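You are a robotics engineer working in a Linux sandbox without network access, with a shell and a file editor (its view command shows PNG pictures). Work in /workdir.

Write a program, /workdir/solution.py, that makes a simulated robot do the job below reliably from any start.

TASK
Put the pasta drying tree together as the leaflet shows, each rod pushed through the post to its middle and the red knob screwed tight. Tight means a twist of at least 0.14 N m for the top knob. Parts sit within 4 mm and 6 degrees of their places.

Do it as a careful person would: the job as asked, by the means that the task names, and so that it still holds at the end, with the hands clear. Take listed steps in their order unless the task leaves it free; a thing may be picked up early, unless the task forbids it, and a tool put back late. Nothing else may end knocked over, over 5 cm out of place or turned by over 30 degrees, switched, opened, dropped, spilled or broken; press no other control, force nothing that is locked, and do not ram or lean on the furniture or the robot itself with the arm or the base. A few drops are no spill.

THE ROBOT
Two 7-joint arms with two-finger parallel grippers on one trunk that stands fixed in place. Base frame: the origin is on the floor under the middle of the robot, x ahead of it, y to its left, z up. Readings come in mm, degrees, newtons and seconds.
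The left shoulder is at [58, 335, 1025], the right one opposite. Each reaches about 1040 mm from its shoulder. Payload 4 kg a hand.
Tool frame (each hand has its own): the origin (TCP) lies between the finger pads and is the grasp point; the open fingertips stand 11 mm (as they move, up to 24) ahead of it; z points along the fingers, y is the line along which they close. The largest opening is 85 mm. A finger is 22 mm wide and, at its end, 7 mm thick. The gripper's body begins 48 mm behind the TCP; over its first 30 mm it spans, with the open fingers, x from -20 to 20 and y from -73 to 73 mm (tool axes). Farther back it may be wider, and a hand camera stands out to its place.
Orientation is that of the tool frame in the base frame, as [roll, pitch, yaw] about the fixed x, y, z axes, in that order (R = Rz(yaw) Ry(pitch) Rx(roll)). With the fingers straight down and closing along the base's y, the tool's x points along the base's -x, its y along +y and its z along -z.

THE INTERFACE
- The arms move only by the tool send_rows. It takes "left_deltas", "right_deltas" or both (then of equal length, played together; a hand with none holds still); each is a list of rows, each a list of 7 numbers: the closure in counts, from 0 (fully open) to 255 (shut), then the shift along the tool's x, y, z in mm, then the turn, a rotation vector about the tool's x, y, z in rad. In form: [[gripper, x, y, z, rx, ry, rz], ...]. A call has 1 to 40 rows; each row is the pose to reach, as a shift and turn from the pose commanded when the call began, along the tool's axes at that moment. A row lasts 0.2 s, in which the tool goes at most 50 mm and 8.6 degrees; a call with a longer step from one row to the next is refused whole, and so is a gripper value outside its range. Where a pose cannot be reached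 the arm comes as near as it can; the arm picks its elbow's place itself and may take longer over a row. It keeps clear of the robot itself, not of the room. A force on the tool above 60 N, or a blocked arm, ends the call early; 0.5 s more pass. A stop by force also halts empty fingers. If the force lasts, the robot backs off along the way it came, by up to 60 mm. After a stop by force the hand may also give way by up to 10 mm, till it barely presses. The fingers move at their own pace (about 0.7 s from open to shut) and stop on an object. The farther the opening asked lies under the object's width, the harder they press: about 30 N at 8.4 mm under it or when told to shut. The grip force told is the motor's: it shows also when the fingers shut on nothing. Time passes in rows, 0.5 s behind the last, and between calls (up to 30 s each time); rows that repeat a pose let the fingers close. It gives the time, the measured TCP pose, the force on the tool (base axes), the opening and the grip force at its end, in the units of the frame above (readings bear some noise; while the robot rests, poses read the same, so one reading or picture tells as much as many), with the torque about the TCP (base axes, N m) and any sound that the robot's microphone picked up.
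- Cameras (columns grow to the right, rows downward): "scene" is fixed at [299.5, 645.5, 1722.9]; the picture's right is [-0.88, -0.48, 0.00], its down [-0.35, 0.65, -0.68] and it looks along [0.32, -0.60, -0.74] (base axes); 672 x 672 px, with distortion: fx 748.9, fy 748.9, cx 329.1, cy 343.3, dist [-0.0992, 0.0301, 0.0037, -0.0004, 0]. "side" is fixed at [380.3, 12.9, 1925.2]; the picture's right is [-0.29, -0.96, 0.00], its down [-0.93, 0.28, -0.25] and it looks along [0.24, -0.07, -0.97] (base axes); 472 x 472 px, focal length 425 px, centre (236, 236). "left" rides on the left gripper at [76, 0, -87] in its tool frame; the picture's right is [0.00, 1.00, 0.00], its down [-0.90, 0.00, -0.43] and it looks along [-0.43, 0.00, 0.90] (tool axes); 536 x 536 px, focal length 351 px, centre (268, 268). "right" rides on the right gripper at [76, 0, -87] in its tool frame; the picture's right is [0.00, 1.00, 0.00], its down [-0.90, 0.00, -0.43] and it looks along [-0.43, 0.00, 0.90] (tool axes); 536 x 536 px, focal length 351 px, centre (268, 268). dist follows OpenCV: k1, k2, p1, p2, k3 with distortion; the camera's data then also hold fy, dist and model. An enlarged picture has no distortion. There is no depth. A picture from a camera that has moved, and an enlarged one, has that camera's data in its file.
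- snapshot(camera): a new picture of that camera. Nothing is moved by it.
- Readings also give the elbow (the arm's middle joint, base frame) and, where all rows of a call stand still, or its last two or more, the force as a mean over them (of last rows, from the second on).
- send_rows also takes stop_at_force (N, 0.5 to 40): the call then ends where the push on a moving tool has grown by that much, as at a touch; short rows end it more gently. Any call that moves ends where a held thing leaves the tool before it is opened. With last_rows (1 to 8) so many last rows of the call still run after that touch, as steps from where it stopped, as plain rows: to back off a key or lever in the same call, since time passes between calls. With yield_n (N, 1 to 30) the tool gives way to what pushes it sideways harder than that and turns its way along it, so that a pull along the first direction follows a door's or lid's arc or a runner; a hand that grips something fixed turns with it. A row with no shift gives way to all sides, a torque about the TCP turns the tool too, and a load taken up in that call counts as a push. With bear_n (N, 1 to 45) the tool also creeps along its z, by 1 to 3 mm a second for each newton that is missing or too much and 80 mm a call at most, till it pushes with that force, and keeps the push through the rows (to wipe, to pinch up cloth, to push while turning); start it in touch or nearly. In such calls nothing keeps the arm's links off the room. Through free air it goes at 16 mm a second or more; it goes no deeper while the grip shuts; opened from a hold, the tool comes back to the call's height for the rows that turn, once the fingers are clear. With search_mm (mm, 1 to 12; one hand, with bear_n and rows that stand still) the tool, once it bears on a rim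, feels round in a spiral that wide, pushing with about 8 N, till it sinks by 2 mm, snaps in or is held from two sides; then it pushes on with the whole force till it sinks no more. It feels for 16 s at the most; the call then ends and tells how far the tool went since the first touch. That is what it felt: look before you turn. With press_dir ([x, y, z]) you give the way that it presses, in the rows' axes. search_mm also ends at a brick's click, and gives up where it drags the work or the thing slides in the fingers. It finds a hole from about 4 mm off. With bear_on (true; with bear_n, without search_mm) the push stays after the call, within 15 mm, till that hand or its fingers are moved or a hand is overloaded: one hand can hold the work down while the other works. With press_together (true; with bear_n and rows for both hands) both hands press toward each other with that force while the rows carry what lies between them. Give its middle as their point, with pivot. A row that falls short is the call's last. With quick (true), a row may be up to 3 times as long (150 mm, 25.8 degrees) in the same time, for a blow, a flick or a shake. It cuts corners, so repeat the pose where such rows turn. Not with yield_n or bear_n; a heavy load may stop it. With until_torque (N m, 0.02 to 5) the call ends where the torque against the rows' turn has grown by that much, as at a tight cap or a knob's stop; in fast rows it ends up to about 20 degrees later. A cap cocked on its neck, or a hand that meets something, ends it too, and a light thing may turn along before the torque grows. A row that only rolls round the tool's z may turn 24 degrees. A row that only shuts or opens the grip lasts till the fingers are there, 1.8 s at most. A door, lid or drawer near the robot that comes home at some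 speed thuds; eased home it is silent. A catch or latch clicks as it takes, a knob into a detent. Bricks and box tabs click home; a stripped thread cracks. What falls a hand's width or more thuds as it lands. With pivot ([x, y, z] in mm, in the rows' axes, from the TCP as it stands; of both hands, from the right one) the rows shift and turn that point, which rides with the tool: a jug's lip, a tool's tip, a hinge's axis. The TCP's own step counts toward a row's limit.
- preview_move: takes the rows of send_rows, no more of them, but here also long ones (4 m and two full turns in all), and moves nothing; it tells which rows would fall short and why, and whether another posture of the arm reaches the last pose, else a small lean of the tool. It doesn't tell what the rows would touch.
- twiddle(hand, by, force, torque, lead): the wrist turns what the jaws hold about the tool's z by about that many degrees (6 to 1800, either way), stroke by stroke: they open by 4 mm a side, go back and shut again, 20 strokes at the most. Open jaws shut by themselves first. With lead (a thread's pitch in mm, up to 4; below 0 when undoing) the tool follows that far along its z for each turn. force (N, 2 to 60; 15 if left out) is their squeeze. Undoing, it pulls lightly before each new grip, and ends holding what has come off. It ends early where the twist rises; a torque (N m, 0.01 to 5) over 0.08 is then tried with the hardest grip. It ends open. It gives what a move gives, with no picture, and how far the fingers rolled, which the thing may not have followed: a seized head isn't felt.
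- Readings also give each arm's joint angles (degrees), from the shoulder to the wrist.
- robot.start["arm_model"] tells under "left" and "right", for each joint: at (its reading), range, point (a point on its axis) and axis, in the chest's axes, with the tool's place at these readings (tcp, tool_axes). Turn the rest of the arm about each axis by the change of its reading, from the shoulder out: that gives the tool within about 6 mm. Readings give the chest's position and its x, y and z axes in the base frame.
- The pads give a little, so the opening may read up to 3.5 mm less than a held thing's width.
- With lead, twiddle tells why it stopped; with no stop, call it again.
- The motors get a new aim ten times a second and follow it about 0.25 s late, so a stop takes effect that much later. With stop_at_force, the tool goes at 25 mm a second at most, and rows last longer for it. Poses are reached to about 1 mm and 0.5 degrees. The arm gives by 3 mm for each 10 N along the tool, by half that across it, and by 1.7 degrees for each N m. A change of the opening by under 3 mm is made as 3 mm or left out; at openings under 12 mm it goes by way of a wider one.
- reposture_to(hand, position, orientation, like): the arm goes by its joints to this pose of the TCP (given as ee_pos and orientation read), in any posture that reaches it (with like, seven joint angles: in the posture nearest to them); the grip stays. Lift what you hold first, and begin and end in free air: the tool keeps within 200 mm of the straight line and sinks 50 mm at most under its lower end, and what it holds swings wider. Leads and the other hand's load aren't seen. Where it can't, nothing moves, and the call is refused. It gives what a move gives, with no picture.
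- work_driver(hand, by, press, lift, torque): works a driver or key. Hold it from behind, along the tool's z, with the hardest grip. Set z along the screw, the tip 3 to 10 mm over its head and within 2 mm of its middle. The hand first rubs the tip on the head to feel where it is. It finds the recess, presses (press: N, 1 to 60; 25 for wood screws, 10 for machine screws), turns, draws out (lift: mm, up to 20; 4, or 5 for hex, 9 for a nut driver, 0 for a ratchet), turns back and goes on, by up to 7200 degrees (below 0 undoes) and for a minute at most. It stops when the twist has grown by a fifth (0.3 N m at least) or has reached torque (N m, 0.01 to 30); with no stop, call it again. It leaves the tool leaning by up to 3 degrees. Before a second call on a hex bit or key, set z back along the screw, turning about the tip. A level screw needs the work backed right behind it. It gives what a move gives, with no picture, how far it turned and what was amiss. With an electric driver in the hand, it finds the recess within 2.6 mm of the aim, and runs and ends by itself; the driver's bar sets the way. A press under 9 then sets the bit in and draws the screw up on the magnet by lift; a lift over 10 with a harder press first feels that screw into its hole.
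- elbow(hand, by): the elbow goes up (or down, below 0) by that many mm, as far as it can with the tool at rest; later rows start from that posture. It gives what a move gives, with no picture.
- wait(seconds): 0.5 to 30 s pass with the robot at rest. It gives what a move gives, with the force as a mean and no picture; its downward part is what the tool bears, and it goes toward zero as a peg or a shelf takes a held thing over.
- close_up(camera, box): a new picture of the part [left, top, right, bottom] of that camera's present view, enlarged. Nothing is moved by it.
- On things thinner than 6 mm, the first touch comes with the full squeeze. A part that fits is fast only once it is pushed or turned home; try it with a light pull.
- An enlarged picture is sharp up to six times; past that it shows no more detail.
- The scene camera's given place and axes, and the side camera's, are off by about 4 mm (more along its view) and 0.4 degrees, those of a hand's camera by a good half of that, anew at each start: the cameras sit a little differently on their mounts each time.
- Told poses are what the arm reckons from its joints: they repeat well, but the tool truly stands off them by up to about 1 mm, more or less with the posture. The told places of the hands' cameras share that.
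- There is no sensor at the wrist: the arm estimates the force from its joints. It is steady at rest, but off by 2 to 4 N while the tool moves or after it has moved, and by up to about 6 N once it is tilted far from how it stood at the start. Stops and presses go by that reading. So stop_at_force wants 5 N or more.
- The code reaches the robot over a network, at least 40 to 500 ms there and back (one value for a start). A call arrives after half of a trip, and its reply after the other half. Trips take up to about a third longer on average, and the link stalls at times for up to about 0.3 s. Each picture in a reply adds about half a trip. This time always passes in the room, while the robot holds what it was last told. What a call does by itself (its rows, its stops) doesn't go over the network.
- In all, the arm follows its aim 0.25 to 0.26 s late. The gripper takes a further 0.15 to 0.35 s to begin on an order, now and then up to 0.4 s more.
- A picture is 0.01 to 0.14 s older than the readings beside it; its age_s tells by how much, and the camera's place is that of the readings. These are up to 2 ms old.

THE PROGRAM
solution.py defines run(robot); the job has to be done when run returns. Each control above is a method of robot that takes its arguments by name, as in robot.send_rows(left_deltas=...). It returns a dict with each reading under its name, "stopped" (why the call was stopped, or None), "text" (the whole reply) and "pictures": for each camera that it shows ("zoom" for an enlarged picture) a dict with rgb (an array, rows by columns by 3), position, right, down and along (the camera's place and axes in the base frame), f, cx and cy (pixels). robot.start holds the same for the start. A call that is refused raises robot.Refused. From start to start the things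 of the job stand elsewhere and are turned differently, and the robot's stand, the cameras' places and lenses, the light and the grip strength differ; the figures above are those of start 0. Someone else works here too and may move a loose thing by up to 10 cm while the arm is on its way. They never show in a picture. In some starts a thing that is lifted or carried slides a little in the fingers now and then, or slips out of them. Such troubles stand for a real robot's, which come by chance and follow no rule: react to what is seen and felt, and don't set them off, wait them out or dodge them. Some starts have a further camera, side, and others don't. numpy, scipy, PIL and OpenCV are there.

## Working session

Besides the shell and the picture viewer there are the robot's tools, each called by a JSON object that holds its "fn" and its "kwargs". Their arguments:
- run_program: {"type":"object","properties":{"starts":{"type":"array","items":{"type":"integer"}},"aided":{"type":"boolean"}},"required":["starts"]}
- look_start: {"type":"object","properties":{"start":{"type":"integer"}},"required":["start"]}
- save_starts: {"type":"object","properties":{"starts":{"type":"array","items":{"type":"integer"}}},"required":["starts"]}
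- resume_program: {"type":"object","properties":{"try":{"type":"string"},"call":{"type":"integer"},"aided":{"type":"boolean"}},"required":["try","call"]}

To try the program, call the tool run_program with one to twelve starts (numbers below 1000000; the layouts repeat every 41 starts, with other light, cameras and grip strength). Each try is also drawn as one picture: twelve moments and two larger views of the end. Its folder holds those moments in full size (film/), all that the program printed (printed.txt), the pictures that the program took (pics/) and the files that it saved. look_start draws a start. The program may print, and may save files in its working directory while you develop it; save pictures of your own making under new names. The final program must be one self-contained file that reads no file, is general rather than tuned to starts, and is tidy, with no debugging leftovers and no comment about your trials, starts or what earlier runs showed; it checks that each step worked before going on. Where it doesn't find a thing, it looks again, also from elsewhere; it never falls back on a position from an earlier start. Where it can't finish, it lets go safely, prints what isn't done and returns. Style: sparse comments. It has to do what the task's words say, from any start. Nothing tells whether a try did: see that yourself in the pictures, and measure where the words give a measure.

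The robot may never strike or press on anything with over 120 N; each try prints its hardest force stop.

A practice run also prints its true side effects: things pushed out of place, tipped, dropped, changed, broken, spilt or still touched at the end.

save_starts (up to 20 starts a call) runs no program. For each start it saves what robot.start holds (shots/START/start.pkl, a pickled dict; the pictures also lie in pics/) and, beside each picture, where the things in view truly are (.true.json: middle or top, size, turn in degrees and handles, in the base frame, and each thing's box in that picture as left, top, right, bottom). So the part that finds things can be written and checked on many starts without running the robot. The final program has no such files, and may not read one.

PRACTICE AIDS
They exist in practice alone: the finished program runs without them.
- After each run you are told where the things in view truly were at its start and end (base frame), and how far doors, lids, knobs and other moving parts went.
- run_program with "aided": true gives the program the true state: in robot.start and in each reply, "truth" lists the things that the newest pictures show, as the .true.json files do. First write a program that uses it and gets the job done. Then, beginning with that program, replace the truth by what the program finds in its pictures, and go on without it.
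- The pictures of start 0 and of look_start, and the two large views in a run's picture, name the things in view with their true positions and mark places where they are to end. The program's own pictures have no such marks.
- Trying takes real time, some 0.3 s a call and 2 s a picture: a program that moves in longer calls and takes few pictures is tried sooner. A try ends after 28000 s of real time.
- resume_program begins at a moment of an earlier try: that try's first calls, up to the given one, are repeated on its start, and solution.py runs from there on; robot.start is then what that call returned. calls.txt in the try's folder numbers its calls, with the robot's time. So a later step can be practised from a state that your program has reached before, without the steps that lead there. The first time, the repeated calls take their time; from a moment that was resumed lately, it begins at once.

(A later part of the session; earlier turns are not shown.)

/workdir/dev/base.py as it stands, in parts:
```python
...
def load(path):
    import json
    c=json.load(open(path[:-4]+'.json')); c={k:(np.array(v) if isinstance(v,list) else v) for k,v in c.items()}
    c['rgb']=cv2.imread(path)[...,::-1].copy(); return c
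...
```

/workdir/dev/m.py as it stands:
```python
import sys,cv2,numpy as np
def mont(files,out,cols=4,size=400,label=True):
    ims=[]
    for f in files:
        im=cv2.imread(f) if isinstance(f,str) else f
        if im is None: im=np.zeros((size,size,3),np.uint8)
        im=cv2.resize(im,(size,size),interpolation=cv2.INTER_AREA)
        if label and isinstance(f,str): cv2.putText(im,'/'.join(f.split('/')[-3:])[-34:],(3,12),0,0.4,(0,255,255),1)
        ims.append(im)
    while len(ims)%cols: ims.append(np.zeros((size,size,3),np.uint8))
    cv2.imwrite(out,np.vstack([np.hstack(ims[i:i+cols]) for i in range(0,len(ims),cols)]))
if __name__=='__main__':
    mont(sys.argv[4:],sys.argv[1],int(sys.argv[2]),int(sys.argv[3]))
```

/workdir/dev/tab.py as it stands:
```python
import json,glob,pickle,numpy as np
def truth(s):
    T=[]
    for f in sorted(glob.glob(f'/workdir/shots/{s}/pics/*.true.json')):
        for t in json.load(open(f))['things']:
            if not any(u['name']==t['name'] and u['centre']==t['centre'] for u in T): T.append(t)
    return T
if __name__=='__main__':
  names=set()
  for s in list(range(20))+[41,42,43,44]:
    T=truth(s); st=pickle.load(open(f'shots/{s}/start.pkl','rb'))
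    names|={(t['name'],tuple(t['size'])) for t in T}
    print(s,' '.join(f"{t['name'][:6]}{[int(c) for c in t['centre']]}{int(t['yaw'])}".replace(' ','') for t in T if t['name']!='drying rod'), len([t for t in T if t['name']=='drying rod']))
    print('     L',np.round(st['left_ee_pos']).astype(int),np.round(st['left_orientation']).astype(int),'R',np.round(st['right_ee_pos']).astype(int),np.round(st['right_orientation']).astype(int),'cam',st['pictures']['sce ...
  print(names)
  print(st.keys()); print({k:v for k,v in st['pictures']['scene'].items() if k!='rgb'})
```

View /tmp/a.png

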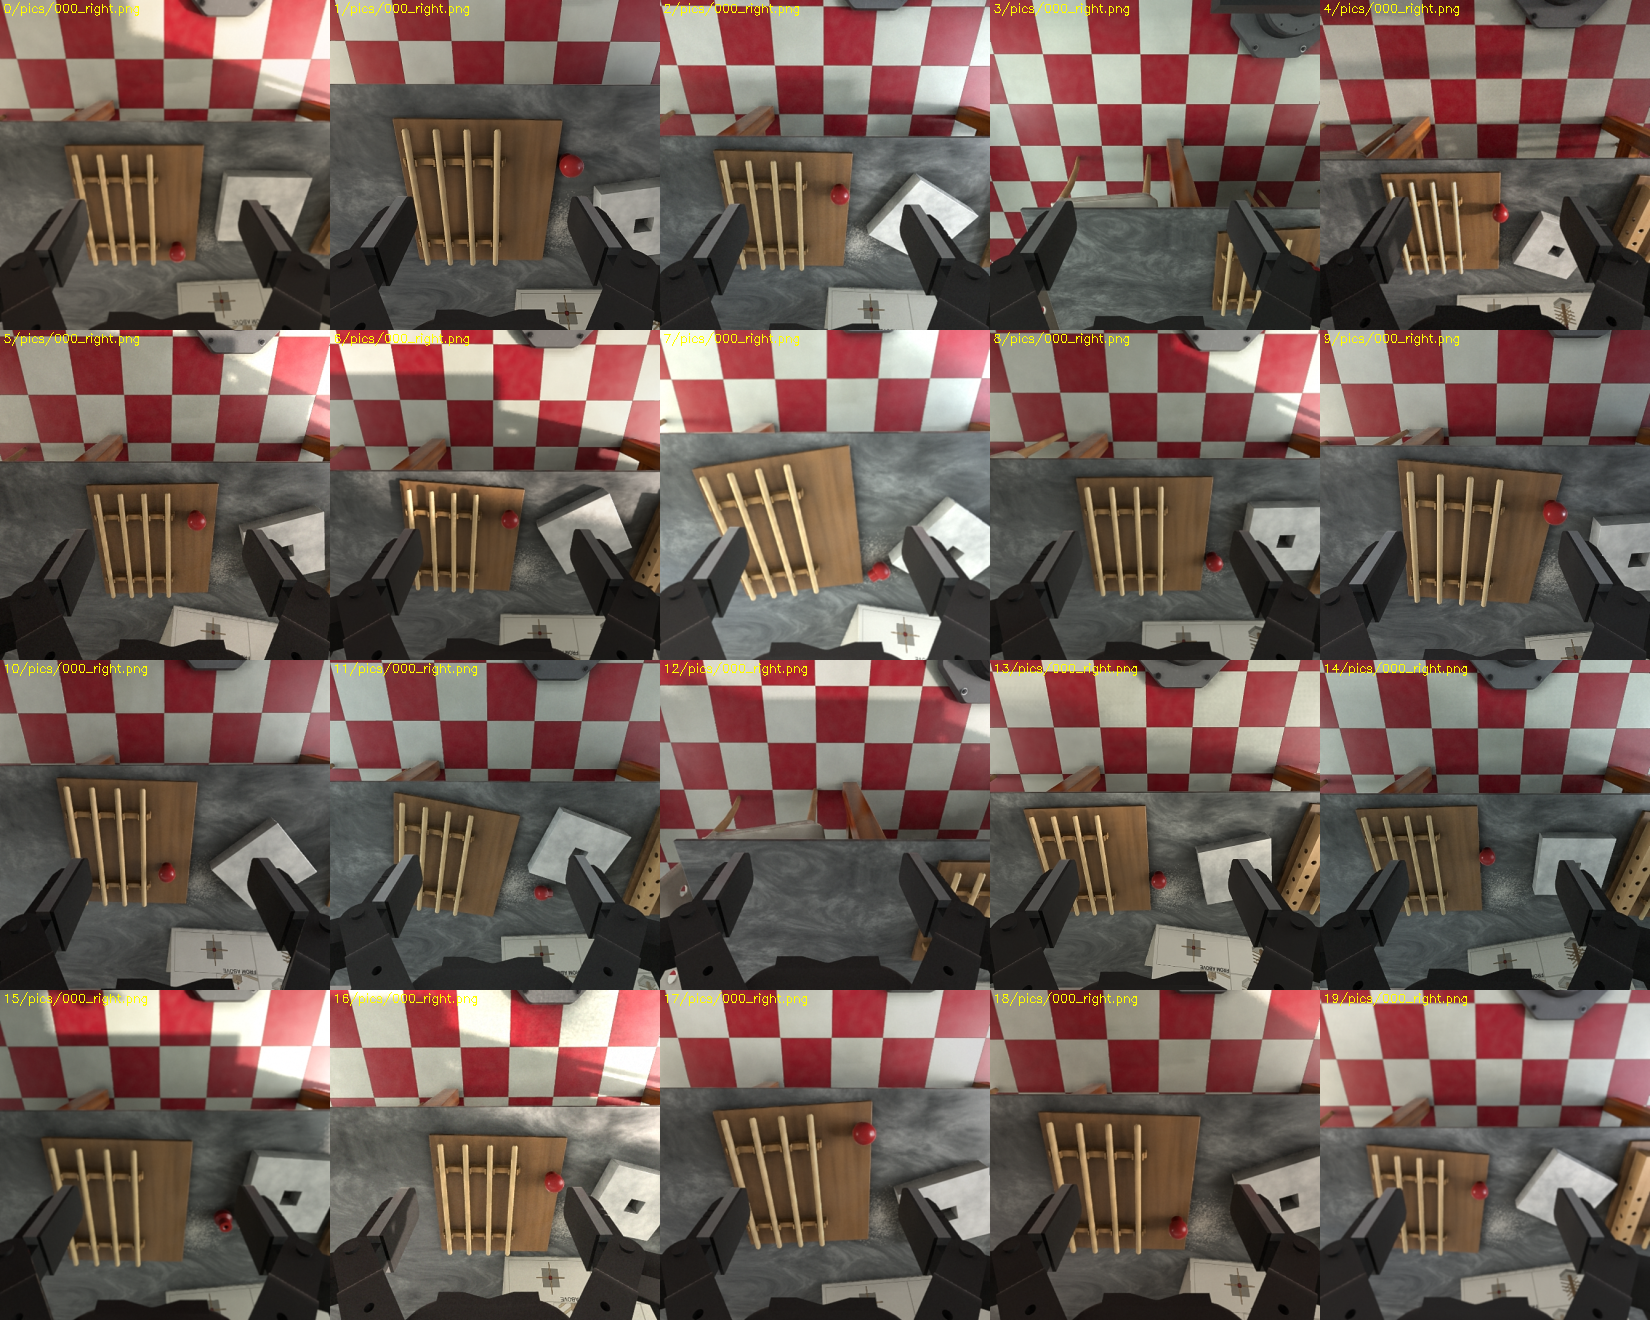

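```bash
cd /workdir; python3 -c "
import sys; sys.path.insert(0,'dev')
from tab import *
for s in list(range(20))+list(range(41,61)):
    T=truth(s); k=[t for t in T if t['name']=='top knob'][0]; f=[t for t in T if t['name']=='marble foot'][0]; p=[t for t in T if t['name']=='drilled post'][0]
    print(s,k['centre'],k['yaw'],k['tilt'],k['foot_top_z'],'| foot',f['tilt'],'post',p['tilt'],p['yaw'],[t['tilt'] for t in T if t['name']=='drying rod'])
"
python3 - <<'E'
import cv2,json,numpy as np
ims=[]
for s in [7,11,15,56,48,52,8,13]:
    for c in ['right','side']:
        t=[t for t in json.load(open(f'/workdir/shots/{s}/pics/000_{c}.true.json'))['things'] if t['name']=='top knob']
        im=cv2.imread(f'/workdir/shots/{s}/pics/000_{c}.png')
        if not t or 'box' not in t[0]: ims.append(np.zeros((200,200,3),np.uint8)); continue
        b=t[0]['box']; cx,cy=(b[0]+b[2])//2,(b[1]+b[3])//2
        ims.append(cv2.resize(cv2.getRectSubPix(im,(70,70),(cx,cy)),(200,200),interpolation=cv2.INTER_CUBIC))
cv2.imwrite('/tmp/a.png',np.vstack([np.hstack(ims[:8]),np.hstack(ims[8:])]))
E
```

```text
0 [788.0, -235.0, 770.0] 163.0 0 [750.0, 790.0] | foot 0 post 90 -97.0 [90, 90, 90, 90, 90, 90, 90, 90]
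1 [618.0, -192.0, 760.0] 102.0 0 [740.0, 780.0] | foot 0 post 90 -87.0 [90, 90, 90, 90, 90, 90, 90, 90]
2 [653.0, -185.0, 770.0] -94.0 0 [750.0, 790.0] | foot 0 post 90 -88.0 [90, 90, 90, 90, 90, 90, 90, 90]
3 [718.0, -164.0, 770.0] 93.0 0 [750.0, 790.0] | foot 0 post 90 -86.0 [90, 90, 90, 90, 90, 90, 90, 90]
4 [666.0, -296.0, 770.0] 23.0 0 [750.0, 790.0] | foot 0 post 90 -95.0 [90, 90, 90, 90, 90, 90, 90, 90]
5 [608.0, -240.0, 770.0] -53.0 0 [750.0, 790.0] | foot 0 post 90 -91.0 [90, 90, 90, 90, 90, 90, 90, 90]
6 [645.0, -230.0, 770.0] -134.0 0 [750.0, 790.0] | foot 0 post 90 -93.0 [90, 90, 90, 90, 90, 90, 90, 90]
7 [772.0, -72.0, 758.0] -149.0 87 [736.0, 780.0] | foot 0 post 90 -88.0 [90, 90, 90, 90, 90, 90, 90, 90]
8 [728.0, -154.0, 760.0] -141.0 0 [740.0, 780.0] | foot 0 post 90 -93.0 [90, 90, 90, 90, 90, 90, 90, 90]
9 [597.0, -263.0, 770.0] -103.0 0 [750.0, 790.0] | foot 0 post 90 -89.0 [90, 90, 90, 90, 90, 90, 90, 90]
10 [716.0, -214.0, 770.0] -7.0 0 [750.0, 790.0] | foot 0 post 90 -87.0 [90, 90, 90, 90, 90, 90, 90, 90]
11 [769.0, -162.0, 757.0] 107.0 73 [731.0, 783.0] | foot 0 post 90 -92.0 [90, 90, 90, 90, 90, 90, 90, 90]
12 [758.0, -226.0, 770.0] -127.0 0 [750.0, 790.0] | foot 0 post 90 -88.0 [90, 90, 90, 90, 90, 90, 90, 90]
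13 [712.0, -121.0, 760.0] -124.0 0 [740.0, 780.0] | foot 0 post 90 -94.0 [90, 90, 90, 90, 90, 90, 90, 90]
14 [639.0, -131.0, 760.0] 172.0 0 [740.0, 780.0] | foot 0 post 90 -96.0 [90, 90, 90, 90, 90, 90, 90, 90]
15 [714.0, -130.0, 760.0] -25.0 180 [740.0, 780.0] | foot 0 post 90 -93.0 [90, 90, 90, 90, 90, 90, 90, 90]
16 [638.0, -128.0, 770.0] 39.0 0 [750.0, 790.0] | foot 0 post 90 -99.0 [90, 90, 90, 90, 90, 90, 90, 90]
17 [562.0, -287.0, 770.0] 124.0 0 [750.0, 790.0] | foot 0 post 90 -85.0 [90, 90, 90, 90, 90, 90, 90, 90]
18 [746.0, -144.0, 770.0] -97.0 0 [750.0, 790.0] | foot 0 post 90 -89.0 [90, 90, 90, 90, 90, 90, 90, 90]
19 [632.0, -339.0, 770.0] 70.0 0 [750.0, 790.0] | foot 0 post 90 -89.0 [90, 90, 90, 90, 90, 90, 90, 90]
41 [788.0, -235.0, 770.0] 163.0 0 [750.0, 790.0] | foot 0 post 90 -97.0 [90, 90, 90, 90, 90, 90, 90, 90]
42 [618.0, -192.0, 760.0] 102.0 0 [740.0, 780.0] | foot 0 post 90 -87.0 [90, 90, 90, 90, 90, 90, 90, 90]
43 [653.0, -185.0, 770.0] -94.0 0 [750.0, 790.0] | foot 0 post 90 -88.0 [90, 90, 90, 90, 90, 90, 90, 90]
44 [718.0, -164.0, 770.0] 93.0 0 [750.0, 790.0] | foot 0 post 90 -86.0 [90, 90, 90, 90, 90, 90, 90, 90]
45 [666.0, -296.0, 770.0] 23.0 0 [750.0, 790.0] | foot 0 post 90 -95.0 [90, 90, 90, 90, 90, 90, 90, 90]
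46 [608.0, -240.0, 770.0] -53.0 0 [750.0, 790.0] | foot 0 post 90 -91.0 [90, 90, 90, 90, 90, 90, 90, 90]
47 [645.0, -230.0, 770.0] -134.0 0 [750.0, 790.0] | foot 0 post 90 -93.0 [90, 90, 90, 90, 90, 90, 90, 90]
48 [772.0, -72.0, 758.0] -149.0 87 [736.0, 780.0] | foot 0 post 90 -88.0 [90, 90, 90, 90, 90, 90, 90, 90]
49 [728.0, -154.0, 760.0] -141.0 0 [740.0, 780.0] | foot 0 post 90 -93.0 [90, 90, 90, 90, 90, 90, 90, 90]
50 [597.0, -263.0, 770.0] -103.0 0 [750.0, 790.0] | foot 0 post 90 -89.0 [90, 90, 90, 90, 90, 90, 90, 90]
51 [716.0, -214.0, 770.0] -7.0 0 [750.0, 790.0] | foot 0 post 90 -87.0 [90, 90, 90, 90, 90, 90, 90, 90]
52 [769.0, -162.0, 757.0] 107.0 73 [731.0, 783.0] | foot 0 post 90 -92.0 [90, 90, 90, 90, 90, 90, 90, 90]
53 [758.0, -226.0, 770.0] -127.0 0 [750.0, 790.0] | foot 0 post 90 -88.0 [90, 90, 90, 90, 90, 90, 90, 90]
54 [712.0, -121.0, 760.0] -124.0 0 [740.0, 780.0] | foot 0 post 90 -94.0 [90, 90, 90, 90, 90, 90, 90, 90]
55 [639.0, -131.0, 760.0] 172.0 0 [740.0, 780.0] | foot 0 post 90 -96.0 [90, 90, 90, 90, 90, 90, 90, 90]
56 [714.0, -130.0, 760.0] -25.0 180 [740.0, 780.0] | foot 0 post 90 -93.0 [90, 90, 90, 90, 90, 90, 90, 90]
57 [638.0, -128.0, 770.0] 39.0 0 [750.0, 790.0] | foot 0 post 90 -99.0 [90, 90, 90, 90, 90, 90, 90, 90]
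58 [562.0, -287.0, 770.0] 124.0 0 [750.0, 790.0] | foot 0 post 90 -85.0 [90, 90, 90, 90, 90, 90, 90, 90]
59 [746.0, -144.0, 770.0] -97.0 0 [750.0, 790.0] | foot 0 post 90 -89.0 [90, 90, 90, 90, 90, 90, 90, 90]
60 [632.0, -339.0, 770.0] 70.0 0 [750.0, 790.0] | foot 0 post 90 -89.0 [90, 90, 90, 90, 90, 90, 90, 90]
```

View /tmp/a.png

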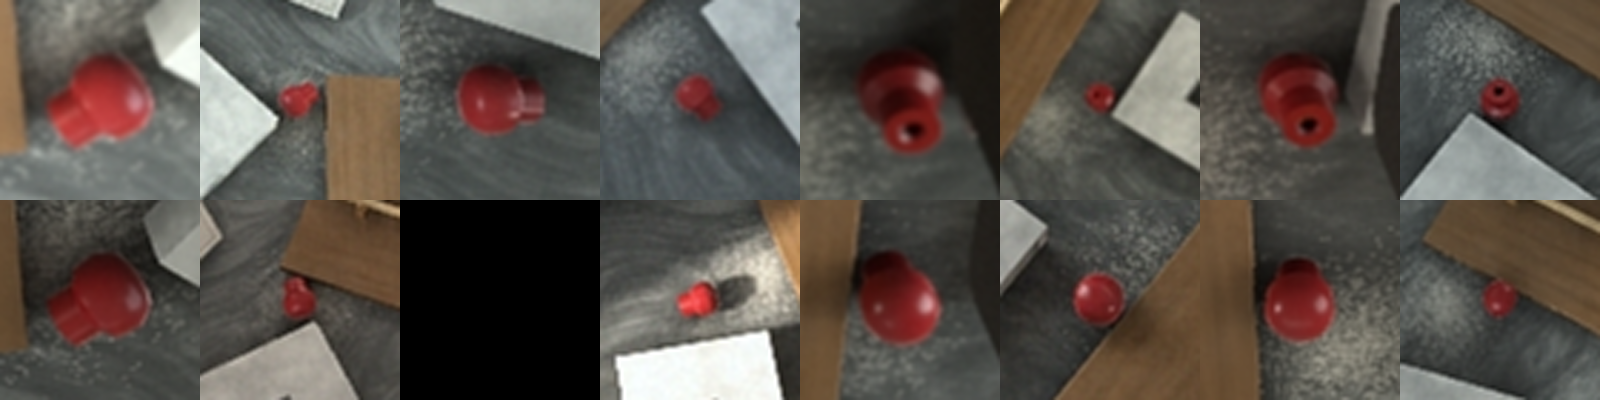

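```bash
mkdir -p /workdir/src; cd /workdir; cat runs/002_start0/pics/003_zoom.json; echo; cat runs/004_start0/pics/003_zoom.json; echo; cat runs/004_start0/pics/002_left.json; echo; python3 -c "
import cv2;print(cv2.imread('runs/004_start0/pics/003_zoom.png').shape)"; tail -30 runs/018_start41/printed.txt | cut -c1-330; ls runs/018_start41; head -5 runs/018_start41/calls.txt | cut -c1-300
```

```text
{"position": [299.5, 645.5, 1722.9], "right": [-0.8795, -0.4759, 0.0], "down": [-0.3503, 0.6474, -0.6768], "along": [0.3221, -0.5953, -0.7361], "f": 3760.1, "cx": 1221.4, "cy": 939.7, "age_s": 0.055}
{"position": [583.4, 133.5, 1052.6], "right": [-0.002, 1.0, -0.0004], "down": [0.9572, 0.002, 0.2895], "along": [0.2895, 0.0002, -0.9572], "f": 1181.3, "cx": 208.8, "cy": 732.2, "age_s": 0.045}
{"position": [583.3, 133.3, 1052.7], "right": [-0.0017, 1.0, 0.0002], "down": [0.9571, 0.0015, 0.2898], "along": [0.2898, 0.0007, -0.9571], "f": 351.3, "cx": 268.0, "cy": 268.0, "age_s": 0.045}
(536, 536, 3)
jaw r t=308.8 p=[672.0,-70.9,1027.5] err= F=[1.6,-1.2,-0.5] M=[0.24,-0.14,0.1] gap=34.7 gf=38.9 q=[-7,44,-45,62,13,61,38] 
move r t=312.0 p=[669.8,-65.3,1026.4] err=[-1.5,0.2,-0.2,0.1,0.1,0.5] F=[-0.1,-1.2,0.9] M=[0.14,-0.07,0.37] gap=35.6 gf=38.5 q=[34,40,-1,60,26,68,-66] 
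jaw r t=313.3 p=[669.7,-65.5,1026.5] err= F=[-0.6,-1.2,0.1] M=[0.08,-0.24,-0.03] gap=48.3 gf=0.2 q=[34,40,-1,60,26,68,-66] 
move r t=316.6 p=[671.7,-70.7,1027.5] err=[-1.4,-0.2,0.9,-0.0,0.0,-0.2] F=[1.6,-1.6,0.4] M=[0.13,-0.02,0.2] gap=48.3 gf=0.0 q=[-7,44,-44,62,12,61,39] 
[('marb', [676.0, -66.0, 755.0], 89.0, 0), ('top ', [676.0, -66.0, 1016.0], -141.0, 0)]
jaw r t=319.2 p=[671.8,-70.9,1026.3] err= F=[1.3,-1.6,1.0] M=[0.09,0.0,0.19] gap=35.2 gf=38.6 q=[-7,44,-44,62,12,61,39] 
move r t=322.5 p=[669.2,-65.5,1026.3] err=[-2.1,0.0,0.0,0.1,0.1,0.4] F=[0.7,-0.8,0.1] M=[0.12,-0.24,0.58] gap=35.6 gf=39.1 q=[34,39,1,60,25,67,-66] 
jaw r t=324.2 p=[669.7,-65.7,1026.6] err= F=[-0.2,-1.7,-0.8] M=[-0.02,-0.24,0.15] gap=48.3 gf=0.0 q=[34,40,1,59,25,68,-66] 
move r t=327.5 p=[671.4,-71.2,1025.5] err=[-1.7,-0.7,-0.8,0.2,-0.1,0.1] F=[1.1,-2.1,0.2] M=[0.13,0.0,0.11] gap=48.3 gf=0.0 q=[-7,44,-45,62,12,61,39] 
[('marb', [676.0, -67.0, 755.0], 88.0, 0), ('top ', [676.0, -67.0, 1016.0], -141.0, 0)]
jaw r t=329.3 p=[671.7,-71.0,1026.4] err= F=[1.5,-2.1,0.6] M=[0.08,0.05,0.09] gap=35.2 gf=38.5 q=[-7,44,-45,62,12,61,39] 
move r t=332.6 p=[669.6,-65.7,1025.8] err=[-1.7,-0.2,-0.2,0.1,-0.3,0.6] F=[0.0,-1.7,-0.3] M=[0.5,-0.17,0.45] gap=35.6 gf=38.4 q=[35,39,2,60,25,67,-65] 
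jaw r t=333.8 p=[669.8,-65.7,1025.9] err= F=[0.3,-2.5,-0.6] M=[0.32,-0.14,-0.01] gap=48.3 gf=0.2 q=[35,39,2,60,24,67,-66] 
move r t=337.9 p=[671.9,-70.1,1025.7] err=[-1.2,0.4,-0.3,0.1,-0.1,-0.0] F=[0.4,-1.2,-0.1] M=[0.0,-0.02,0.18] gap=48.3 gf=0.1 q=[-6,44,-44,62,12,61,39] 
[('marb', [676.0, -67.0, 755.0], 88.0, 0), ('top ', [676.0, -67.0, 1016.0], -142.0, 0)]
jaw r t=340.6 p=[671.4,-71.0,1025.6] err= F=[0.5,-0.2,0.1] M=[-0.08,-0.02,0.13] gap=35.2 gf=38.7 q=[-7,44,-44,63,11,61,39] 
move r t=344.7 p=[669.7,-65.8,1025.3] err=[-1.6,-0.3,-0.5,0.1,-0.2,0.8] F=[-0.3,0.0,-1.5] M=[0.14,-0.31,0.46] gap=35.6 gf=39.0 q=[34,39,1,60,25,67,-65] 
jaw r t=346.7 p=[670.1,-65.7,1025.2] err= F=[0.6,-2.3,0.4] M=[0.23,-0.21,0.09] gap=48.3 gf=0.1 q=[34,39,1,60,25,67,-66] 
move r t=350.0 p=[672.1,-70.7,1026.2] err=[-1.0,-0.2,0.4,-0.0,-0.1,0.3] F=[1.9,-2.8,-1.7] M=[0.36,-0.05,0.3] gap=48.3 gf=0.1 q=[-6,44,-43,62,11,61,40] 
[('marb', [675.0, -67.0, 755.0], 87.0, 0), ('top ', [675.0, -67.0, 1016.0], -142.0, 0)]
jaw r t=352.2 p=[672.1,-70.9,1025.8] err= F=[2.5,-2.7,-1.8] M=[0.36,0.03,0.34] gap=35.6 gf=38.3 q=[-6,44,-43,62,11,61,40] 
move r t=355.5 p=[669.9,-65.4,1025.4] err=[-1.4,0.1,-0.4,-0.1,-0.2,0.9] F=[0.3,-3.8,-0.2] M=[0.4,-0.22,0.67] gap=35.6 gf=38.8 q=[35,39,2,60,25,67,-65] 
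jaw r t=356.8 p=[669.7,-65.9,1025.4] err= F=[-0.4,-1.4,1.8] M=[0.27,-0.23,0.15] gap=48.3 gf=0.0 q=[35,40,2,60,25,67,-66] 
move r t=360.1 p=[671.8,-70.9,1026.8] err=[-1.3,-0.4,1.0,-0.0,-0.0,-0.0] F=[3.0,-3.7,-1.2] M=[0.45,0.2,0.29] gap=48.3 gf=0.1 q=[-7,44,-44,62,12,61,39] 
[('marb', [675.0, -67.0, 755.0], 87.0, 0), ('top ', [675.0, -67.0, 1016.0], -143.0, 0)]
jaw r t=361.9 p=[671.8,-71.1,1025.5] err= F=[2.2,-3.5,-1.2] M=[0.43,0.09,0.24] gap=35.6 gf=39.0 q=[-7,44,-44,62,12,61,39] 
move r t=365.9 p=[669.9,-66.1,1025.5] err=[-1.4,-0.6,-0.3,0.4,-0.1,0.7] F=[-1.1,-1.3,-0.2] M=[0.35,-0.31,0.52] gap=35.6 gf=38.3 q=[35,39,2,60,24,66,-65] 
jaw r t=368.0 p=[669.9,-66.3,1025.7] err= F=[0.3,-3.0,-1.1] M=[0.3,-0.32,0.09] gap=48.3 gf=0.0 q=[35,40,2,60,24,67,-65] 
move r t=371.2 p=[671.1,-71.3,1025.3] err=[-2.0,-0.8,-0.5,-0.2,-0.1,0.2] F=[1.4,-2.3,-0.4] M=[0.22,-0.08,0.28] gap=48.3 gf=0.2 q=[-6,44,-43,63,11,61,39] 
[('marb', [675.0, -67.0, 755.0], 86.0, 0), ('top ', [675.0, -67.0, 1016.0], -143.0, 0)]
calls.txt
film
film.png
pics
printed.txt
solution.py
1 4.2 s reposture_to
2 8.5 s reposture_to
3 12.1 s reposture_to
4 15.8 s reposture_to
5 19.4 s reposture_to
```

```bash
cd /workdir/src; cat > a_geo.py <<'E'
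"""Puts the pasta drying tree together: post into the foot, eight rods from the bottom up, knob on top."""
import itertools

import cv2
import numpy as np
from scipy.optimize import least_squares
from scipy.spatial.transform import Rotation

X, Y, UP = np.eye(3)

# Sizes in mm. A part's frame has z along its axis: the foot's lies in its top face,
# the post's and the knob's in their lower ends, a rod's in its middle.
TABLE = 740.0
BOARD, CRADLE = 10.0, 30.0
FOOT_HALF, FOOT_HEIGHT, SOCKET_HALF, SOCKET_DEPTH = 80.0, 30.0, 16.4, 24.0
POST_HALF, POST_LENGTH, STUD = 16.0, 250.0, 12.0
HOLES = [85.0 + 20 * i for i in range(8)]
ROD_HALF, ROD_RADIUS, ROD_PITCH = 140.0, 5.0, 45.0
KNOB_RADIUS, KNOB_WAIST = 18.0, 24.0


class Trouble(Exception):
    """A step didn't work out."""


def unit(v):
    v = np.asarray(v, float)
    return v / np.linalg.norm(v, axis=-1, keepdims=True)


def heading(angle):
    return np.array([np.cos(np.radians(angle)), np.sin(np.radians(angle)), 0.0])


def bearing(v):
    return np.degrees(np.arctan2(v[1], v[0]))


def wrap(angle, period=360):
    return (angle + period / 2) % period - period / 2


def turn(axis, angle):
    return Rotation.from_rotvec(unit(axis) * np.radians(angle)).as_matrix()


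def pose(place=(0, 0, 0), axes=np.eye(3)):
    T = np.eye(4)
    T[:3, :3], T[:3, 3] = axes, place
    return T


def frame(place, z, x):
    z = unit(z)
    x = unit(x - np.dot(x, z) * z)
    return pose(place, np.column_stack([x, np.cross(z, x), z]))


def stance(place, course, pitch):
    """A tool pose that points along a course, pitched down, with the camera on top."""
    c, s = np.cos(np.radians(pitch)), np.sin(np.radians(pitch))
    return frame(place, c * heading(course) - s * UP, s * heading(course) + c * UP)


def inv(T):
    return np.linalg.inv(T)


def apply(T, points):
    return np.asarray(points, float) @ T[:3, :3].T + T[:3, 3]


def shifted(T, shift):
    return pose(T[:3, 3] + shift, T[:3, :3])


def turned(T, axis, angle, pivot):
    R = turn(axis, angle)
    return pose(pivot - R @ pivot, R) @ T


def nudged(T, twist):
    """T moved by a shift (mm) and a turn (degrees) in its own axes."""
    return T @ pose(twist[:3], Rotation.from_rotvec(np.radians(twist[3:6])).as_matrix())


def twist_between(A, B):
    D = inv(A) @ B
    return np.r_[D[:3, 3], np.degrees(Rotation.from_matrix(D[:3, :3]).as_rotvec())]


def apart(A, B):
    twist = twist_between(A, B)
    return np.linalg.norm(twist[:3]), np.linalg.norm(twist[3:])


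def between(start, stops, step, angle):
    poses = []
    for stop in stops:
        far, wide = apart(start, stop)
        n = max(1, int(np.ceil(max(far / step, wide / angle))))
        twist = twist_between(start, stop)
        poses += [nudged(start, twist * (i + 1) / n) for i in range(n)]
        start = stop
    return poses
E
cat > b_arm.py <<'E'
# ---------------------------------------------------------------- arms

UPPER_ARM, FOREARM, HAND = 420.8, 314.4, 309.5
LIMITS = np.array([[-175, 175], [-126, 126], [-175, 175], [2, 145], [-175, 175], [-117, 117], [-175, 175]])
SIGNS = {'left': np.array([-1, 1, 1, 1, 1, 1, 1]), 'right': np.array([1, 1, -1, 1, -1, 1, -1])}
CAMERA = pose((76, 0, -87), np.array([[0, 1, 0], [-.9026, 0, -.4305], [-.4305, 0, .9026]]).T)


def block(T, low, high):
    low, high = np.array(low, float), np.array(high, float)
    return T @ pose((low + high) / 2), (high - low) / 2


def link(a, b, radius):
    length = np.linalg.norm(b - a)
    return block(frame(a, b - a, unit([.3, .5, .8])), (-radius, -radius, 0), (radius, radius, length))


def hand_blocks(gap):
    tip, y = 24 - 13 * (gap / 85) ** 2, gap / 2
    span = 62 + 13 * gap / 85
    boxes = [((-20, -span, -98), (20, span, -50)), ((-38, -38, -160), (38, 38, -85)),
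             ((-57, -22, -120), (-35, 22, -80)), ((66, -14, -114), (97, 14, -82)),
             ((35, -50, -160), (80, 50, -138)), ((-50, -50, -360), (50, 50, -160))]
    for s in (-1, 1):
        boxes += [((-11, s * y, tip - 12), (11, s * (y + 8), tip)),
                  ((-11, s * y, tip - 48), (11, s * (y + 14), tip - 12)),
                  ((-19, s * y, tip - 70), (19, s * (y + 32), tip - 48))]
    return [block(np.eye(4), np.minimum(a, b), np.maximum(a, b)) for a, b in boxes]


def skin(blocks, spacing=9.0):
    """Points on the edges and faces of boxes; coarser on big ones."""
    points = []
    for T, half in blocks:
        pitch = max(spacing, half.min() / 2)
        grid = np.array(list(itertools.product(*[np.linspace(-h, h, int(2 * h / pitch) + 2) for h in half])))
        points.append(apply(T, grid[(np.abs(grid) > half - 1e-6).any(1)]))
    return np.vstack(points)


def clearance(poses, points, blocks):
    """The least distance from points that ride on each pose to any of the boxes."""
    poses = np.asarray(poses)
    cloud = (points @ poses[:, :3, :3].transpose(0, 2, 1) + poses[:, None, :3, 3]).astype(np.float32)
    least = np.full(len(poses), 200.0)
    for T, half in blocks:
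        d = np.abs(cloud @ T[:3, :3].astype(np.float32) - (T[:3, 3] @ T[:3, :3]).astype(np.float32)) - half
        least = np.minimum(least, np.maximum(np.maximum(d[..., 0], d[..., 1]), d[..., 2]).min(1))
    return least


def zyz(M):
    return np.stack([np.arctan2(M[:, 1, 2], M[:, 0, 2]), np.arccos(np.clip(M[:, 2, 2], -1, 1)),
                     np.arctan2(M[:, 2, 1], -M[:, 2, 0])], -1)


class Arm:
    def __init__(self, robot, name, readings):
        self.robot, self.name, self.readings = robot, name, readings
        self.side = 1 if name == 'left' else -1
        self.shoulder = np.array([60, 332 * self.side, 1024.7])
        self.goal = self.pose
        self.opening = min(self.gap, 85.0)
        self.mount = np.eye(4)
        self.load = []

    def read(self, key):
        return np.array(self.readings[f'{self.name}_{key}'], float)

    @property
    def pose(self):
        return pose(self.read('ee_pos'), Rotation.from_euler('xyz', self.read('orientation'), degrees=True).as_matrix())

    @property
    def gap(self):
        return float(self.read('finger_gap'))

    def postures(self, T):
        """Joint angles that reach T, and how comfortable each is (below 0: of no use)."""
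        line = T[:3, 3] - HAND * T[:3, 2] - self.shoulder
        reach = np.linalg.norm(line)
        bend = (reach ** 2 - UPPER_ARM ** 2 - FOREARM ** 2) / (2 * UPPER_ARM * FOREARM)
        if abs(bend) >= 1:
            return np.zeros((1, 7)), np.array([-99.0])
        axis = line / reach
        top = unit(UP - axis[2] * axis)
        swivel = np.radians(np.arange(-120, 121, 6))[:, None]
        along = (UPPER_ARM ** 2 + reach ** 2 - FOREARM ** 2) / (2 * reach)
        elbow = along * axis + np.sqrt(UPPER_ARM ** 2 - along ** 2) * (
            np.cos(swivel) * top + np.sin(swivel) * np.cross(axis, top))
        upper, fore = elbow / UPPER_ARM, (line - elbow) / FOREARM
        hinge = unit(np.cross(upper, fore))
        first = zyz(np.stack([np.cross(hinge, upper), hinge, upper], -1))
        wrist = zyz(np.stack([np.cross(hinge, fore), hinge, fore], 1) @ T[:3, :3] * [-1, -1, 1])
        joints = np.vstack([np.column_stack([first, np.full(len(first), np.arccos(bend)), w])
                            for w in (wrist, wrist * [1, -1, 1] + [np.pi, 0, np.pi])])
        joints = wrap(np.degrees(joints) * SIGNS[self.name])
        room = np.minimum(joints - LIMITS[:, 0], LIMITS[:, 1] - joints) - [5, 5, 5, 8, 5, 5, 5]
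        elbow = np.vstack([elbow, elbow])
        comfort = np.minimum(room.min(1), np.minimum(elbow[:, 2] + 150, elbow[:, 1] * self.side + 200) / 5)
        return joints, comfort

    def comfort(self, *poses):
        return min(self.postures(T)[1].max() for T in poses)

    def blocks(self):
        T = self.pose
        wrist, elbow = T[:3, 3] - HAND * T[:3, 2], self.read('elbow')
        return [(T @ B, half) for B, half in hand_blocks(self.opening) + self.load] + [
            link(elbow, wrist, 55), link(self.shoulder, elbow, 60)]

    def rows(self, poses, openings=None):
        rows = []
        for T, opening in zip(poses, openings or [self.opening] * len(poses)):
            twist = twist_between(self.goal, T)
            rows.append([int(round(255 - 3 * opening)), *twist[:3].tolist(), *np.radians(twist[3:]).tolist()])
        return {self.name + '_deltas': rows}

    def play(self, poses, openings=None, **options):
        """Runs through the poses; returns why the arm was stopped, if it was."""
        for i in range(0, len(poses), 40):
            part = poses[i:i + 40]
            reply = self.robot.send_rows(**self.rows(part, openings and openings[i:i + 40]), **options)
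            self.readings.update(reply)
            if reply['stopped'] or 'search_mm' in options:
                self.goal = self.pose
                return reply['stopped']
            self.goal = part[-1]
        return None

    def line(self, *stops, step=40.0, angle=7.5, **options):
        return self.play(between(self.goal, stops, step, angle), **options)

    def jaws(self, opening):
        self.opening = opening
        self.play([self.goal])

    def follows(self, stops):
        rows = self.rows(between(self.goal, stops, 80, 15))
        return self.robot.preview_move(**rows)
E
cd /workdir; cat > solution.py <<'E'
exec(open('/workdir/src/a_geo.py').read()); exec(open('/workdir/src/b_arm.py').read())
def aim(target,course,elev,dist,roll=0,lift=12):
    sight=np.cos(np.radians(elev))*heading(course)-np.sin(np.radians(elev))*UP
    S=stance(target-dist*sight,course,elev+lift)
    cam=turned(frame(S[:3,3],S[:3,2],-S[:3,1]*1.0),sight,roll,S[:3,3])
    cam=frame(S[:3,3],S[:3,2],S[:3,1]); cam=turned(cam,sight,roll,S[:3,3])
    return cam@inv(CAMERA)
def run(robot):
    rd=dict(robot.start); arms=[Arm(robot,n,rd) for n in('left','right')]
    foot=[t for t in robot.start['truth'] if t['name']=='marble foot'][0]; print(foot)
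    F=np.array(foot['centre'])+[0,0,15]
    def say(a,t): print(t,a.name[0],np.round(a.read('joint angles')).astype(int).tolist(),np.round(a.read('elbow')).astype(int).tolist(),np.round(apart(a.pose,a.goal),1),round(a.comfort(a.goal)),rd['stopped'])
    for a in arms:
        T=stance([500,250*a.side,1130],0,60)
        mid=stance((a.goal[:3,3]+T[:3,3])/2,90*-a.side,90)
        r=a.follows([mid,T]); print({k:v for k,v in r.items() if k!='truth'})
        mid2=stance((a.goal[:3,3]+T[:3,3])/2,90*a.side,90)
        r=a.follows([mid2,T]); print({k:v for k,v in r.items() if k!='truth'})
E
```

```text
(no output)
```

{"fn": "run_program", "kwargs": {"starts": [1], "aided": true}}

```text
start 1: the program ran to its end; ended at 1 s after 4 calls; force stops 0; side effects: none; picture: runs/019_start1/film.png
truly, at the start (base frame, mm): marble foot middle [735.0, -43.0, 755.0], turned -80.0 degrees; drilled post middle [687.0, 140.0, 766.0], turned -87.0 degrees; drying rod middle [677.0, 343.0, 769.0], turned -87.0 degrees; drying rod middle [679.0, 298.0, 769.0], turned -87.0 degrees; drying rod middle [681.0, 253.0, 769.0], turned -87.0 degrees; drying rod middle [683.0, 208.0, 769.0], turned -87.0 degrees; drying rod middle [696.0, -446.0, 769.0], turned -90.0 degrees; drying rod middle [697.0, -401.0, 769.0], turned -90.0 degrees; drying rod middle [697.0, -356.0, 769.0], turned -90.0 degrees; drying rod middle [697.0, -311.0, 769.0], turned -90.0 degrees; top knob middle [618.0, -192.0, 760.0], turned 102.0 degrees; rod board middle [697.0, -341.0, 755.0], turned -90.0 degrees; post board middle [682.0, 238.0, 755.0], turned -87.0 degrees
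truly, at the end (base frame, mm): marble foot middle [735.0, -43.0, 755.0], turned -80.0 degrees; drilled post middle [687.0, 140.0, 766.0], turned -87.0 degrees; drying rod middle [677.0, 343.0, 769.0], turned -87.0 degrees; drying rod middle [679.0, 298.0, 769.0], turned -87.0 degrees; drying rod middle [681.0, 253.0, 769.0], turned -87.0 degrees; drying rod middle [683.0, 208.0, 769.0], turned -87.0 degrees; drying rod middle [696.0, -446.0, 769.0], turned -90.0 degrees; drying rod middle [697.0, -401.0, 769.0], turned -90.0 degrees; drying rod middle [697.0, -356.0, 769.0], turned -90.0 degrees; drying rod middle [697.0, -311.0, 769.0], turned -90.0 degrees; top knob middle [618.0, -192.0, 760.0], turned 102.0 degrees; rod board middle [697.0, -341.0, 755.0], turned -90.0 degrees; post board middle [682.0, 238.0, 755.0], turned -87.0 degrees
{'name': 'marble foot', 'centre': [735.0, -43.0, 755.0], 'size': [160.0, 160.0, 30.0], 'yaw': -80.0, 'tilt': 0, 'foot_top_z': [740.0, 770.0]}
{'stopped': None, 'text': 'every row is in reach', 'every row is in reach': '', 'pictures': {}}
{'stopped': None, 'text': 'left hand would fall short: row 6, 7, 8, 9, 10, 11, 12, 13, 14 (row 6: joint 6, 7 at its end (1 is at the shoulder); short by 7.0 mm and 7.0 degrees; another posture of the arm reaches the last pose)', 'left hand would fall short': 'row 6, 7, 8, 9, 10, 11, 12, 13, 14 (row 6: joint 6, 7 at its end (1 is at the shoulder); short by 7.0 mm and 7.0 degrees; another posture of the arm reaches the last pose)', 'pictures': {}}
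{'stopped': None, 'text': 'right hand would fall short: row 14 (row 14: joint 6, 7 at its end (1 is at the shoulder); short by 5.0 mm and 123.0 degrees; another posture of the arm reaches the last pose)', 'right hand would fall short': 'row 14 (row 14: joint 6, 7 at its end (1 is at the shoulder); short by 5.0 mm and 123.0 degrees; another posture of the arm reaches the last pose)', 'pictures': {}}
{'stopped': None, 'text': 'right hand would fall short: row 5, 6, 7, 8, 9, 10, 11, 12, 13, 14 (row 5: joint 6, 7 at its end (1 is at the shoulder); short by 9.0 mm and 9.0 degrees; another posture of the arm reaches the last pose)', 'right hand would fall short': 'row 5, 6, 7, 8, 9, 10, 11, 12, 13, 14 (row 5: joint 6, 7 at its end (1 is at the shoulder); short by 9.0 mm and 9.0 degrees; another posture of the arm reaches the last pose)', 'pictures': {}}
```

```bash
cd /workdir; cat > solution.py <<'E'
exec(open('/workdir/src/a_geo.py').read()); exec(open('/workdir/src/b_arm.py').read())
def aim(target,course,elev,dist,roll=0,lift=12):
    sight=np.cos(np.radians(elev))*heading(course)-np.sin(np.radians(elev))*UP
    S=stance(target-dist*sight,course,elev+lift)
    cam=frame(S[:3,3],S[:3,2],S[:3,1]); cam=turned(cam,sight,roll,S[:3,3])
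    return cam@inv(CAMERA)
def run(robot):
    rd=dict(robot.start); arms=[Arm(robot,n,rd) for n in('left','right')]
    foot=[t for t in robot.start['truth'] if t['name']=='marble foot'][0]
    F=np.array(foot['centre'])+[0,0,15]
    def say(a,t):
        J,c=a.postures(a.goal)
        print(t,a.name[0],np.round(a.read('joint angles')).astype(int).tolist(),np.round(a.read('elbow')).astype(int).tolist(),np.round(apart(a.pose,a.goal),1),round(c.max()),J[c.argmax()].round().astype(int).tolist(),rd['stopped'] or '')
    def go(a,t,*stops):
        r=a.follows(list(stops))['text']
        if 'every' not in r: print(t,'PREVIEW',r[16:150]); 
        a.line(*stops); say(a,t)
    for a in arms:
        T=stance([520,250*a.side,1100],0,60)
        mid=stance((a.goal[:3,3]+T[:3,3])/2,90*-a.side,90)
        say(a,'start')
        go(a,'mid',mid); go(a,'survey',T)
        robot.snapshot(camera=a.name)
    for a in arms:
        home=a.goal
        for c,e,d,r in((-70*a.side,45,300,0),(-20*a.side,70,300,0),(-30*a.side,70,330,-110*a.side)):
            go(a,'cal',aim(F,c,e,d,r)); robot.snapshot(camera=a.name)
        go(a,'home',home)
E
```

```text
(no output)
```

{"fn": "run_program", "kwargs": {"starts": [1,0], "aided": true}}

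```text
start 1: the program ran to its end; ended at 44 s after 32 calls; force stops 0; side effects: none; picture: runs/020_start1/film.png
truly, at the start (base frame, mm): marble foot middle [735.0, -43.0, 755.0], turned -80.0 degrees; drilled post middle [687.0, 140.0, 766.0], turned -87.0 degrees; drying rod middle [677.0, 343.0, 769.0], turned -87.0 degrees; drying rod middle [679.0, 298.0, 769.0], turned -87.0 degrees; drying rod middle [681.0, 253.0, 769.0], turned -87.0 degrees; drying rod middle [683.0, 208.0, 769.0], turned -87.0 degrees; drying rod middle [696.0, -446.0, 769.0], turned -90.0 degrees; drying rod middle [697.0, -401.0, 769.0], turned -90.0 degrees; drying rod middle [697.0, -356.0, 769.0], turned -90.0 degrees; drying rod middle [697.0, -311.0, 769.0], turned -90.0 degrees; top knob middle [618.0, -192.0, 760.0], turned 102.0 degrees; rod board middle [697.0, -341.0, 755.0], turned -90.0 degrees; post board middle [682.0, 238.0, 755.0], turned -87.0 degrees
truly, at the end (base frame, mm): marble foot middle [735.0, -43.0, 755.0], turned -80.0 degrees; drilled post middle [687.0, 140.0, 766.0], turned -87.0 degrees; drying rod middle [677.0, 343.0, 769.0], turned -87.0 degrees; drying rod middle [679.0, 298.0, 769.0], turned -87.0 degrees; drying rod middle [681.0, 253.0, 769.0], turned -87.0 degrees; drying rod middle [683.0, 208.0, 769.0], turned -87.0 degrees; drying rod middle [696.0, -446.0, 769.0], turned -90.0 degrees; drying rod middle [697.0, -401.0, 769.0], turned -90.0 degrees; drying rod middle [697.0, -356.0, 769.0], turned -90.0 degrees; drying rod middle [697.0, -311.0, 769.0], turned -90.0 degrees; top knob middle [618.0, -192.0, 760.0], turned 102.0 degrees; post board middle [682.0, 238.0, 755.0], turned -87.0 degrees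; rod board middle [697.0, -341.0, 755.0], turned -90.0 degrees
start l [5, 18, -30, 81, 9, 83, 145] [188, 324, 1426] [0. 0.] 28 [-4, 20, -44, 82, 14, 84, 139] 
mid l [10, 18, -12, 77, 4, 85, 69] [190, 314, 1425] [0.5 0.1] 27 [18, 18, 0, 77, 0, 85, 72] 
survey l [11, 2, -3, 103, 10, 47, -19] [72, 333, 1445] [0.5 0.2] 34 [-52, 35, -109, 103, 60, 76, -64] 
start r [-32, 40, -62, 82, 35, 80, 149] [277, -479, 1353] [0.1 0. ] 29 [-36, 43, -73, 83, -139, -83, -36] 
mid r [-19, 28, -40, 76, 18, 82, 69] [242, -399, 1398] [0.7 0.1] 33 [6, 23, 0, 78, 0, 79, 84] 
survey r [-14, 2, -29, 102, 12, 47, -21] [73, -340, 1445] [0.8 0.3] 34 [15, 2, 0, 103, 10, 47, -20] 
cal l [-36, 72, -63, 89, 1, 24, 81] [377, 572, 1160] [0.9 0.3] 47 [-37, 72, -66, 90, 6, 24, 76] 
cal l [50, 35, 25, 93, -18, 23, 2] [220, 149, 1370] [0.6 0.3] 45 [-5, 57, -78, 92, 88, 65, -70] 
cal l [56, 56, 57, 43, -34, 79, -104] [264, 43, 1255] [1.  0.3] 13 [21, 64, -80, 41, 84, 97, -141] 
home l [70, 0, 57, 104, 9, 47, -17] [70, 327, 1446] [0.7 0.3] 34 [-52, 35, -109, 103, 60, 76, -64] 
cal r [-47, 80, -75, 85, 23, 36, 69] [335, -638, 1106] [1.4 0.2] 50 [-33, 59, -36, 87, -44, 42, 119] 
cal r [26, 28, 2, 101, 6, 17, -9] [243, -246, 1395] [0.8 0.1] 37 [3, 32, -33, 100, 52, 26, -50] 
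cal r [50, 45, 39, 60, -17, 66, -102] [257, -105, 1321] [0.9 0.2] 29 [10, 52, -60, 59, -119, -82, 39] 
home r [44, 1, 31, 104, 9, 47, -18] [70, -329, 1446] [1.3 0.2] 34 [15, 2, 0, 103, 10, 47, -20]

start 0: the program ran to its end; ended at 34 s after 32 calls; force stops 0; side effects: none; picture: runs/020_start0/film.png
truly, at the start (base frame, mm): marble foot middle [676.0, -66.0, 755.0], turned 89.0 degrees; drilled post middle [670.0, 135.0, 766.0], turned -97.0 degrees; drying rod middle [696.0, 336.0, 769.0], turned -97.0 degrees; drying rod middle [690.0, 292.0, 769.0], turned -97.0 degrees; drying rod middle [684.0, 247.0, 769.0], turned -97.0 degrees; drying rod middle [678.0, 202.0, 769.0], turned -97.0 degrees; drying rod middle [691.0, -425.0, 769.0], turned -90.0 degrees; drying rod middle [690.0, -380.0, 769.0], turned -90.0 degrees; drying rod middle [690.0, -335.0, 769.0], turned -90.0 degrees; drying rod middle [690.0, -290.0, 769.0], turned -90.0 degrees; top knob middle [788.0, -235.0, 770.0], turned 163.0 degrees; rod board middle [690.0, -320.0, 755.0], turned -90.0 degrees
truly, at the end (base frame, mm): marble foot middle [676.0, -66.0, 755.0], turned 89.0 degrees; drilled post middle [670.0, 135.0, 766.0], turned -97.0 degrees; drying rod middle [696.0, 336.0, 769.0], turned -97.0 degrees; drying rod middle [690.0, 292.0, 769.0], turned -97.0 degrees; drying rod middle [684.0, 247.0, 769.0], turned -97.0 degrees; drying rod middle [678.0, 202.0, 769.0], turned -97.0 degrees; drying rod middle [691.0, -425.0, 769.0], turned -90.0 degrees; drying rod middle [690.0, -380.0, 769.0], turned -90.0 degrees; drying rod middle [690.0, -335.0, 769.0], turned -90.0 degrees; drying rod middle [690.0, -290.0, 769.0], turned -90.0 degrees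; top knob middle [788.0, -235.0, 770.0], turned 163.0 degrees; rod board middle [690.0, -320.0, 755.0], turned -90.0 degrees
start l [-20, 24, 27, 78, -11, 80, -133] [222, 394, 1408] [0. 0.] 32 [-21, 24, 25, 78, -10, 80, -134] 
mid PREVIEW fall short: row 5, 6 (row 5: joint 6, 7 at its end (1 is at the shoulder); short by 7.0 mm and 3.0 degrees; another posture of the arm
mid l [24, 59, 119, 84, -58, 117, -175] [400, 196, 1234] [37.9 18.5] 31 [-14, 17, 0, 82, 0, 81, 104] 
survey PREVIEW fall short: row 1, 2, 3, 4, 5, 6, 7 (row 1: joint 6, 7 at its end (1 is at the shoulder); short by 27.0 mm and 13.0 degrees; another p
survey l [24, 59, 118, 84, -58, 118, -176] [399, 198, 1236] [227.7 110.7] 34 [-52, 35, -109, 103, 60, 76, -64] 
start r [-36, 36, -79, 87, 36, 86, 137] [250, -482, 1368] [0. 0.] 27 [-36, 29, -71, 88, 28, 82, 143] 
mid r [-23, 26, -52, 79, 20, 85, 62] [222, -408, 1405] [0.6 0.4] 30 [10, 18, 0, 80, 0, 82, 80] 
survey r [-24, 3, -40, 102, 13, 47, -22] [75, -344, 1445] [0.3 0.2] 34 [15, 2, 0, 103, 10, 47, -20] 
cal l [22, 86, 83, 90, -33, 89, -134] [452, 180, 1049] [526.7 110.9] 34 [-43, 85, -86, 103, 67, 29, 22] 
cal l [6, 55, 101, 121, -45, 75, -121] [408, 306, 1260] [710.8 110.7] 39 [-1, 55, -80, 98, 90, 69, -80] 
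cal l [-10, 59, 134, 139, -49, 94, -172] [414, 410, 1239] [781.2 110.6] 13 [21, 62, -82, 52, 83, 98, -152] 
home l [23, 60, 119, 84, -59, 118, -175] [402, 199, 1233] [227.4 111.1] 34 [-52, 35, -109, 103, 60, 76, -64] 
cal r [-55, 79, -75, 96, 25, 33, 69] [289, -673, 1111] [0.9 0.4] 39 [-40, 56, -37, 98, -47, 40, 127] 
cal r [32, 22, 8, 113, -1, 12, -4] [196, -252, 1415] [1.  0.3] 25 [26, 22, 0, 112, 15, 13, -19] 
cal r [62, 39, 51, 77, -22, 60, -96] [194, -98, 1349] [0.6 0.2] 35 [4, 44, -60, 75, -123, -76, 32] 
home r [57, 0, 43, 104, 9, 46, -18] [69, -329, 1446] [1.2 0.3] 34 [15, 2, 0, 103, 10, 47, -20]
```

```bash
cd /workdir; ls runs/020_start1/pics | grep png | tr '\n' ' '; python3 dev/m.py /tmp/a.png 4 420 $(ls runs/020_start1/pics/*.png | grep -v 000_)
```

```text
000_left.png 000_right.png 000_scene.png 000_side.png 006_left.png 012_right.png 015_left.png 019_left.png 022_left.png 029_right.png 032_right.png 036_right.png 
```

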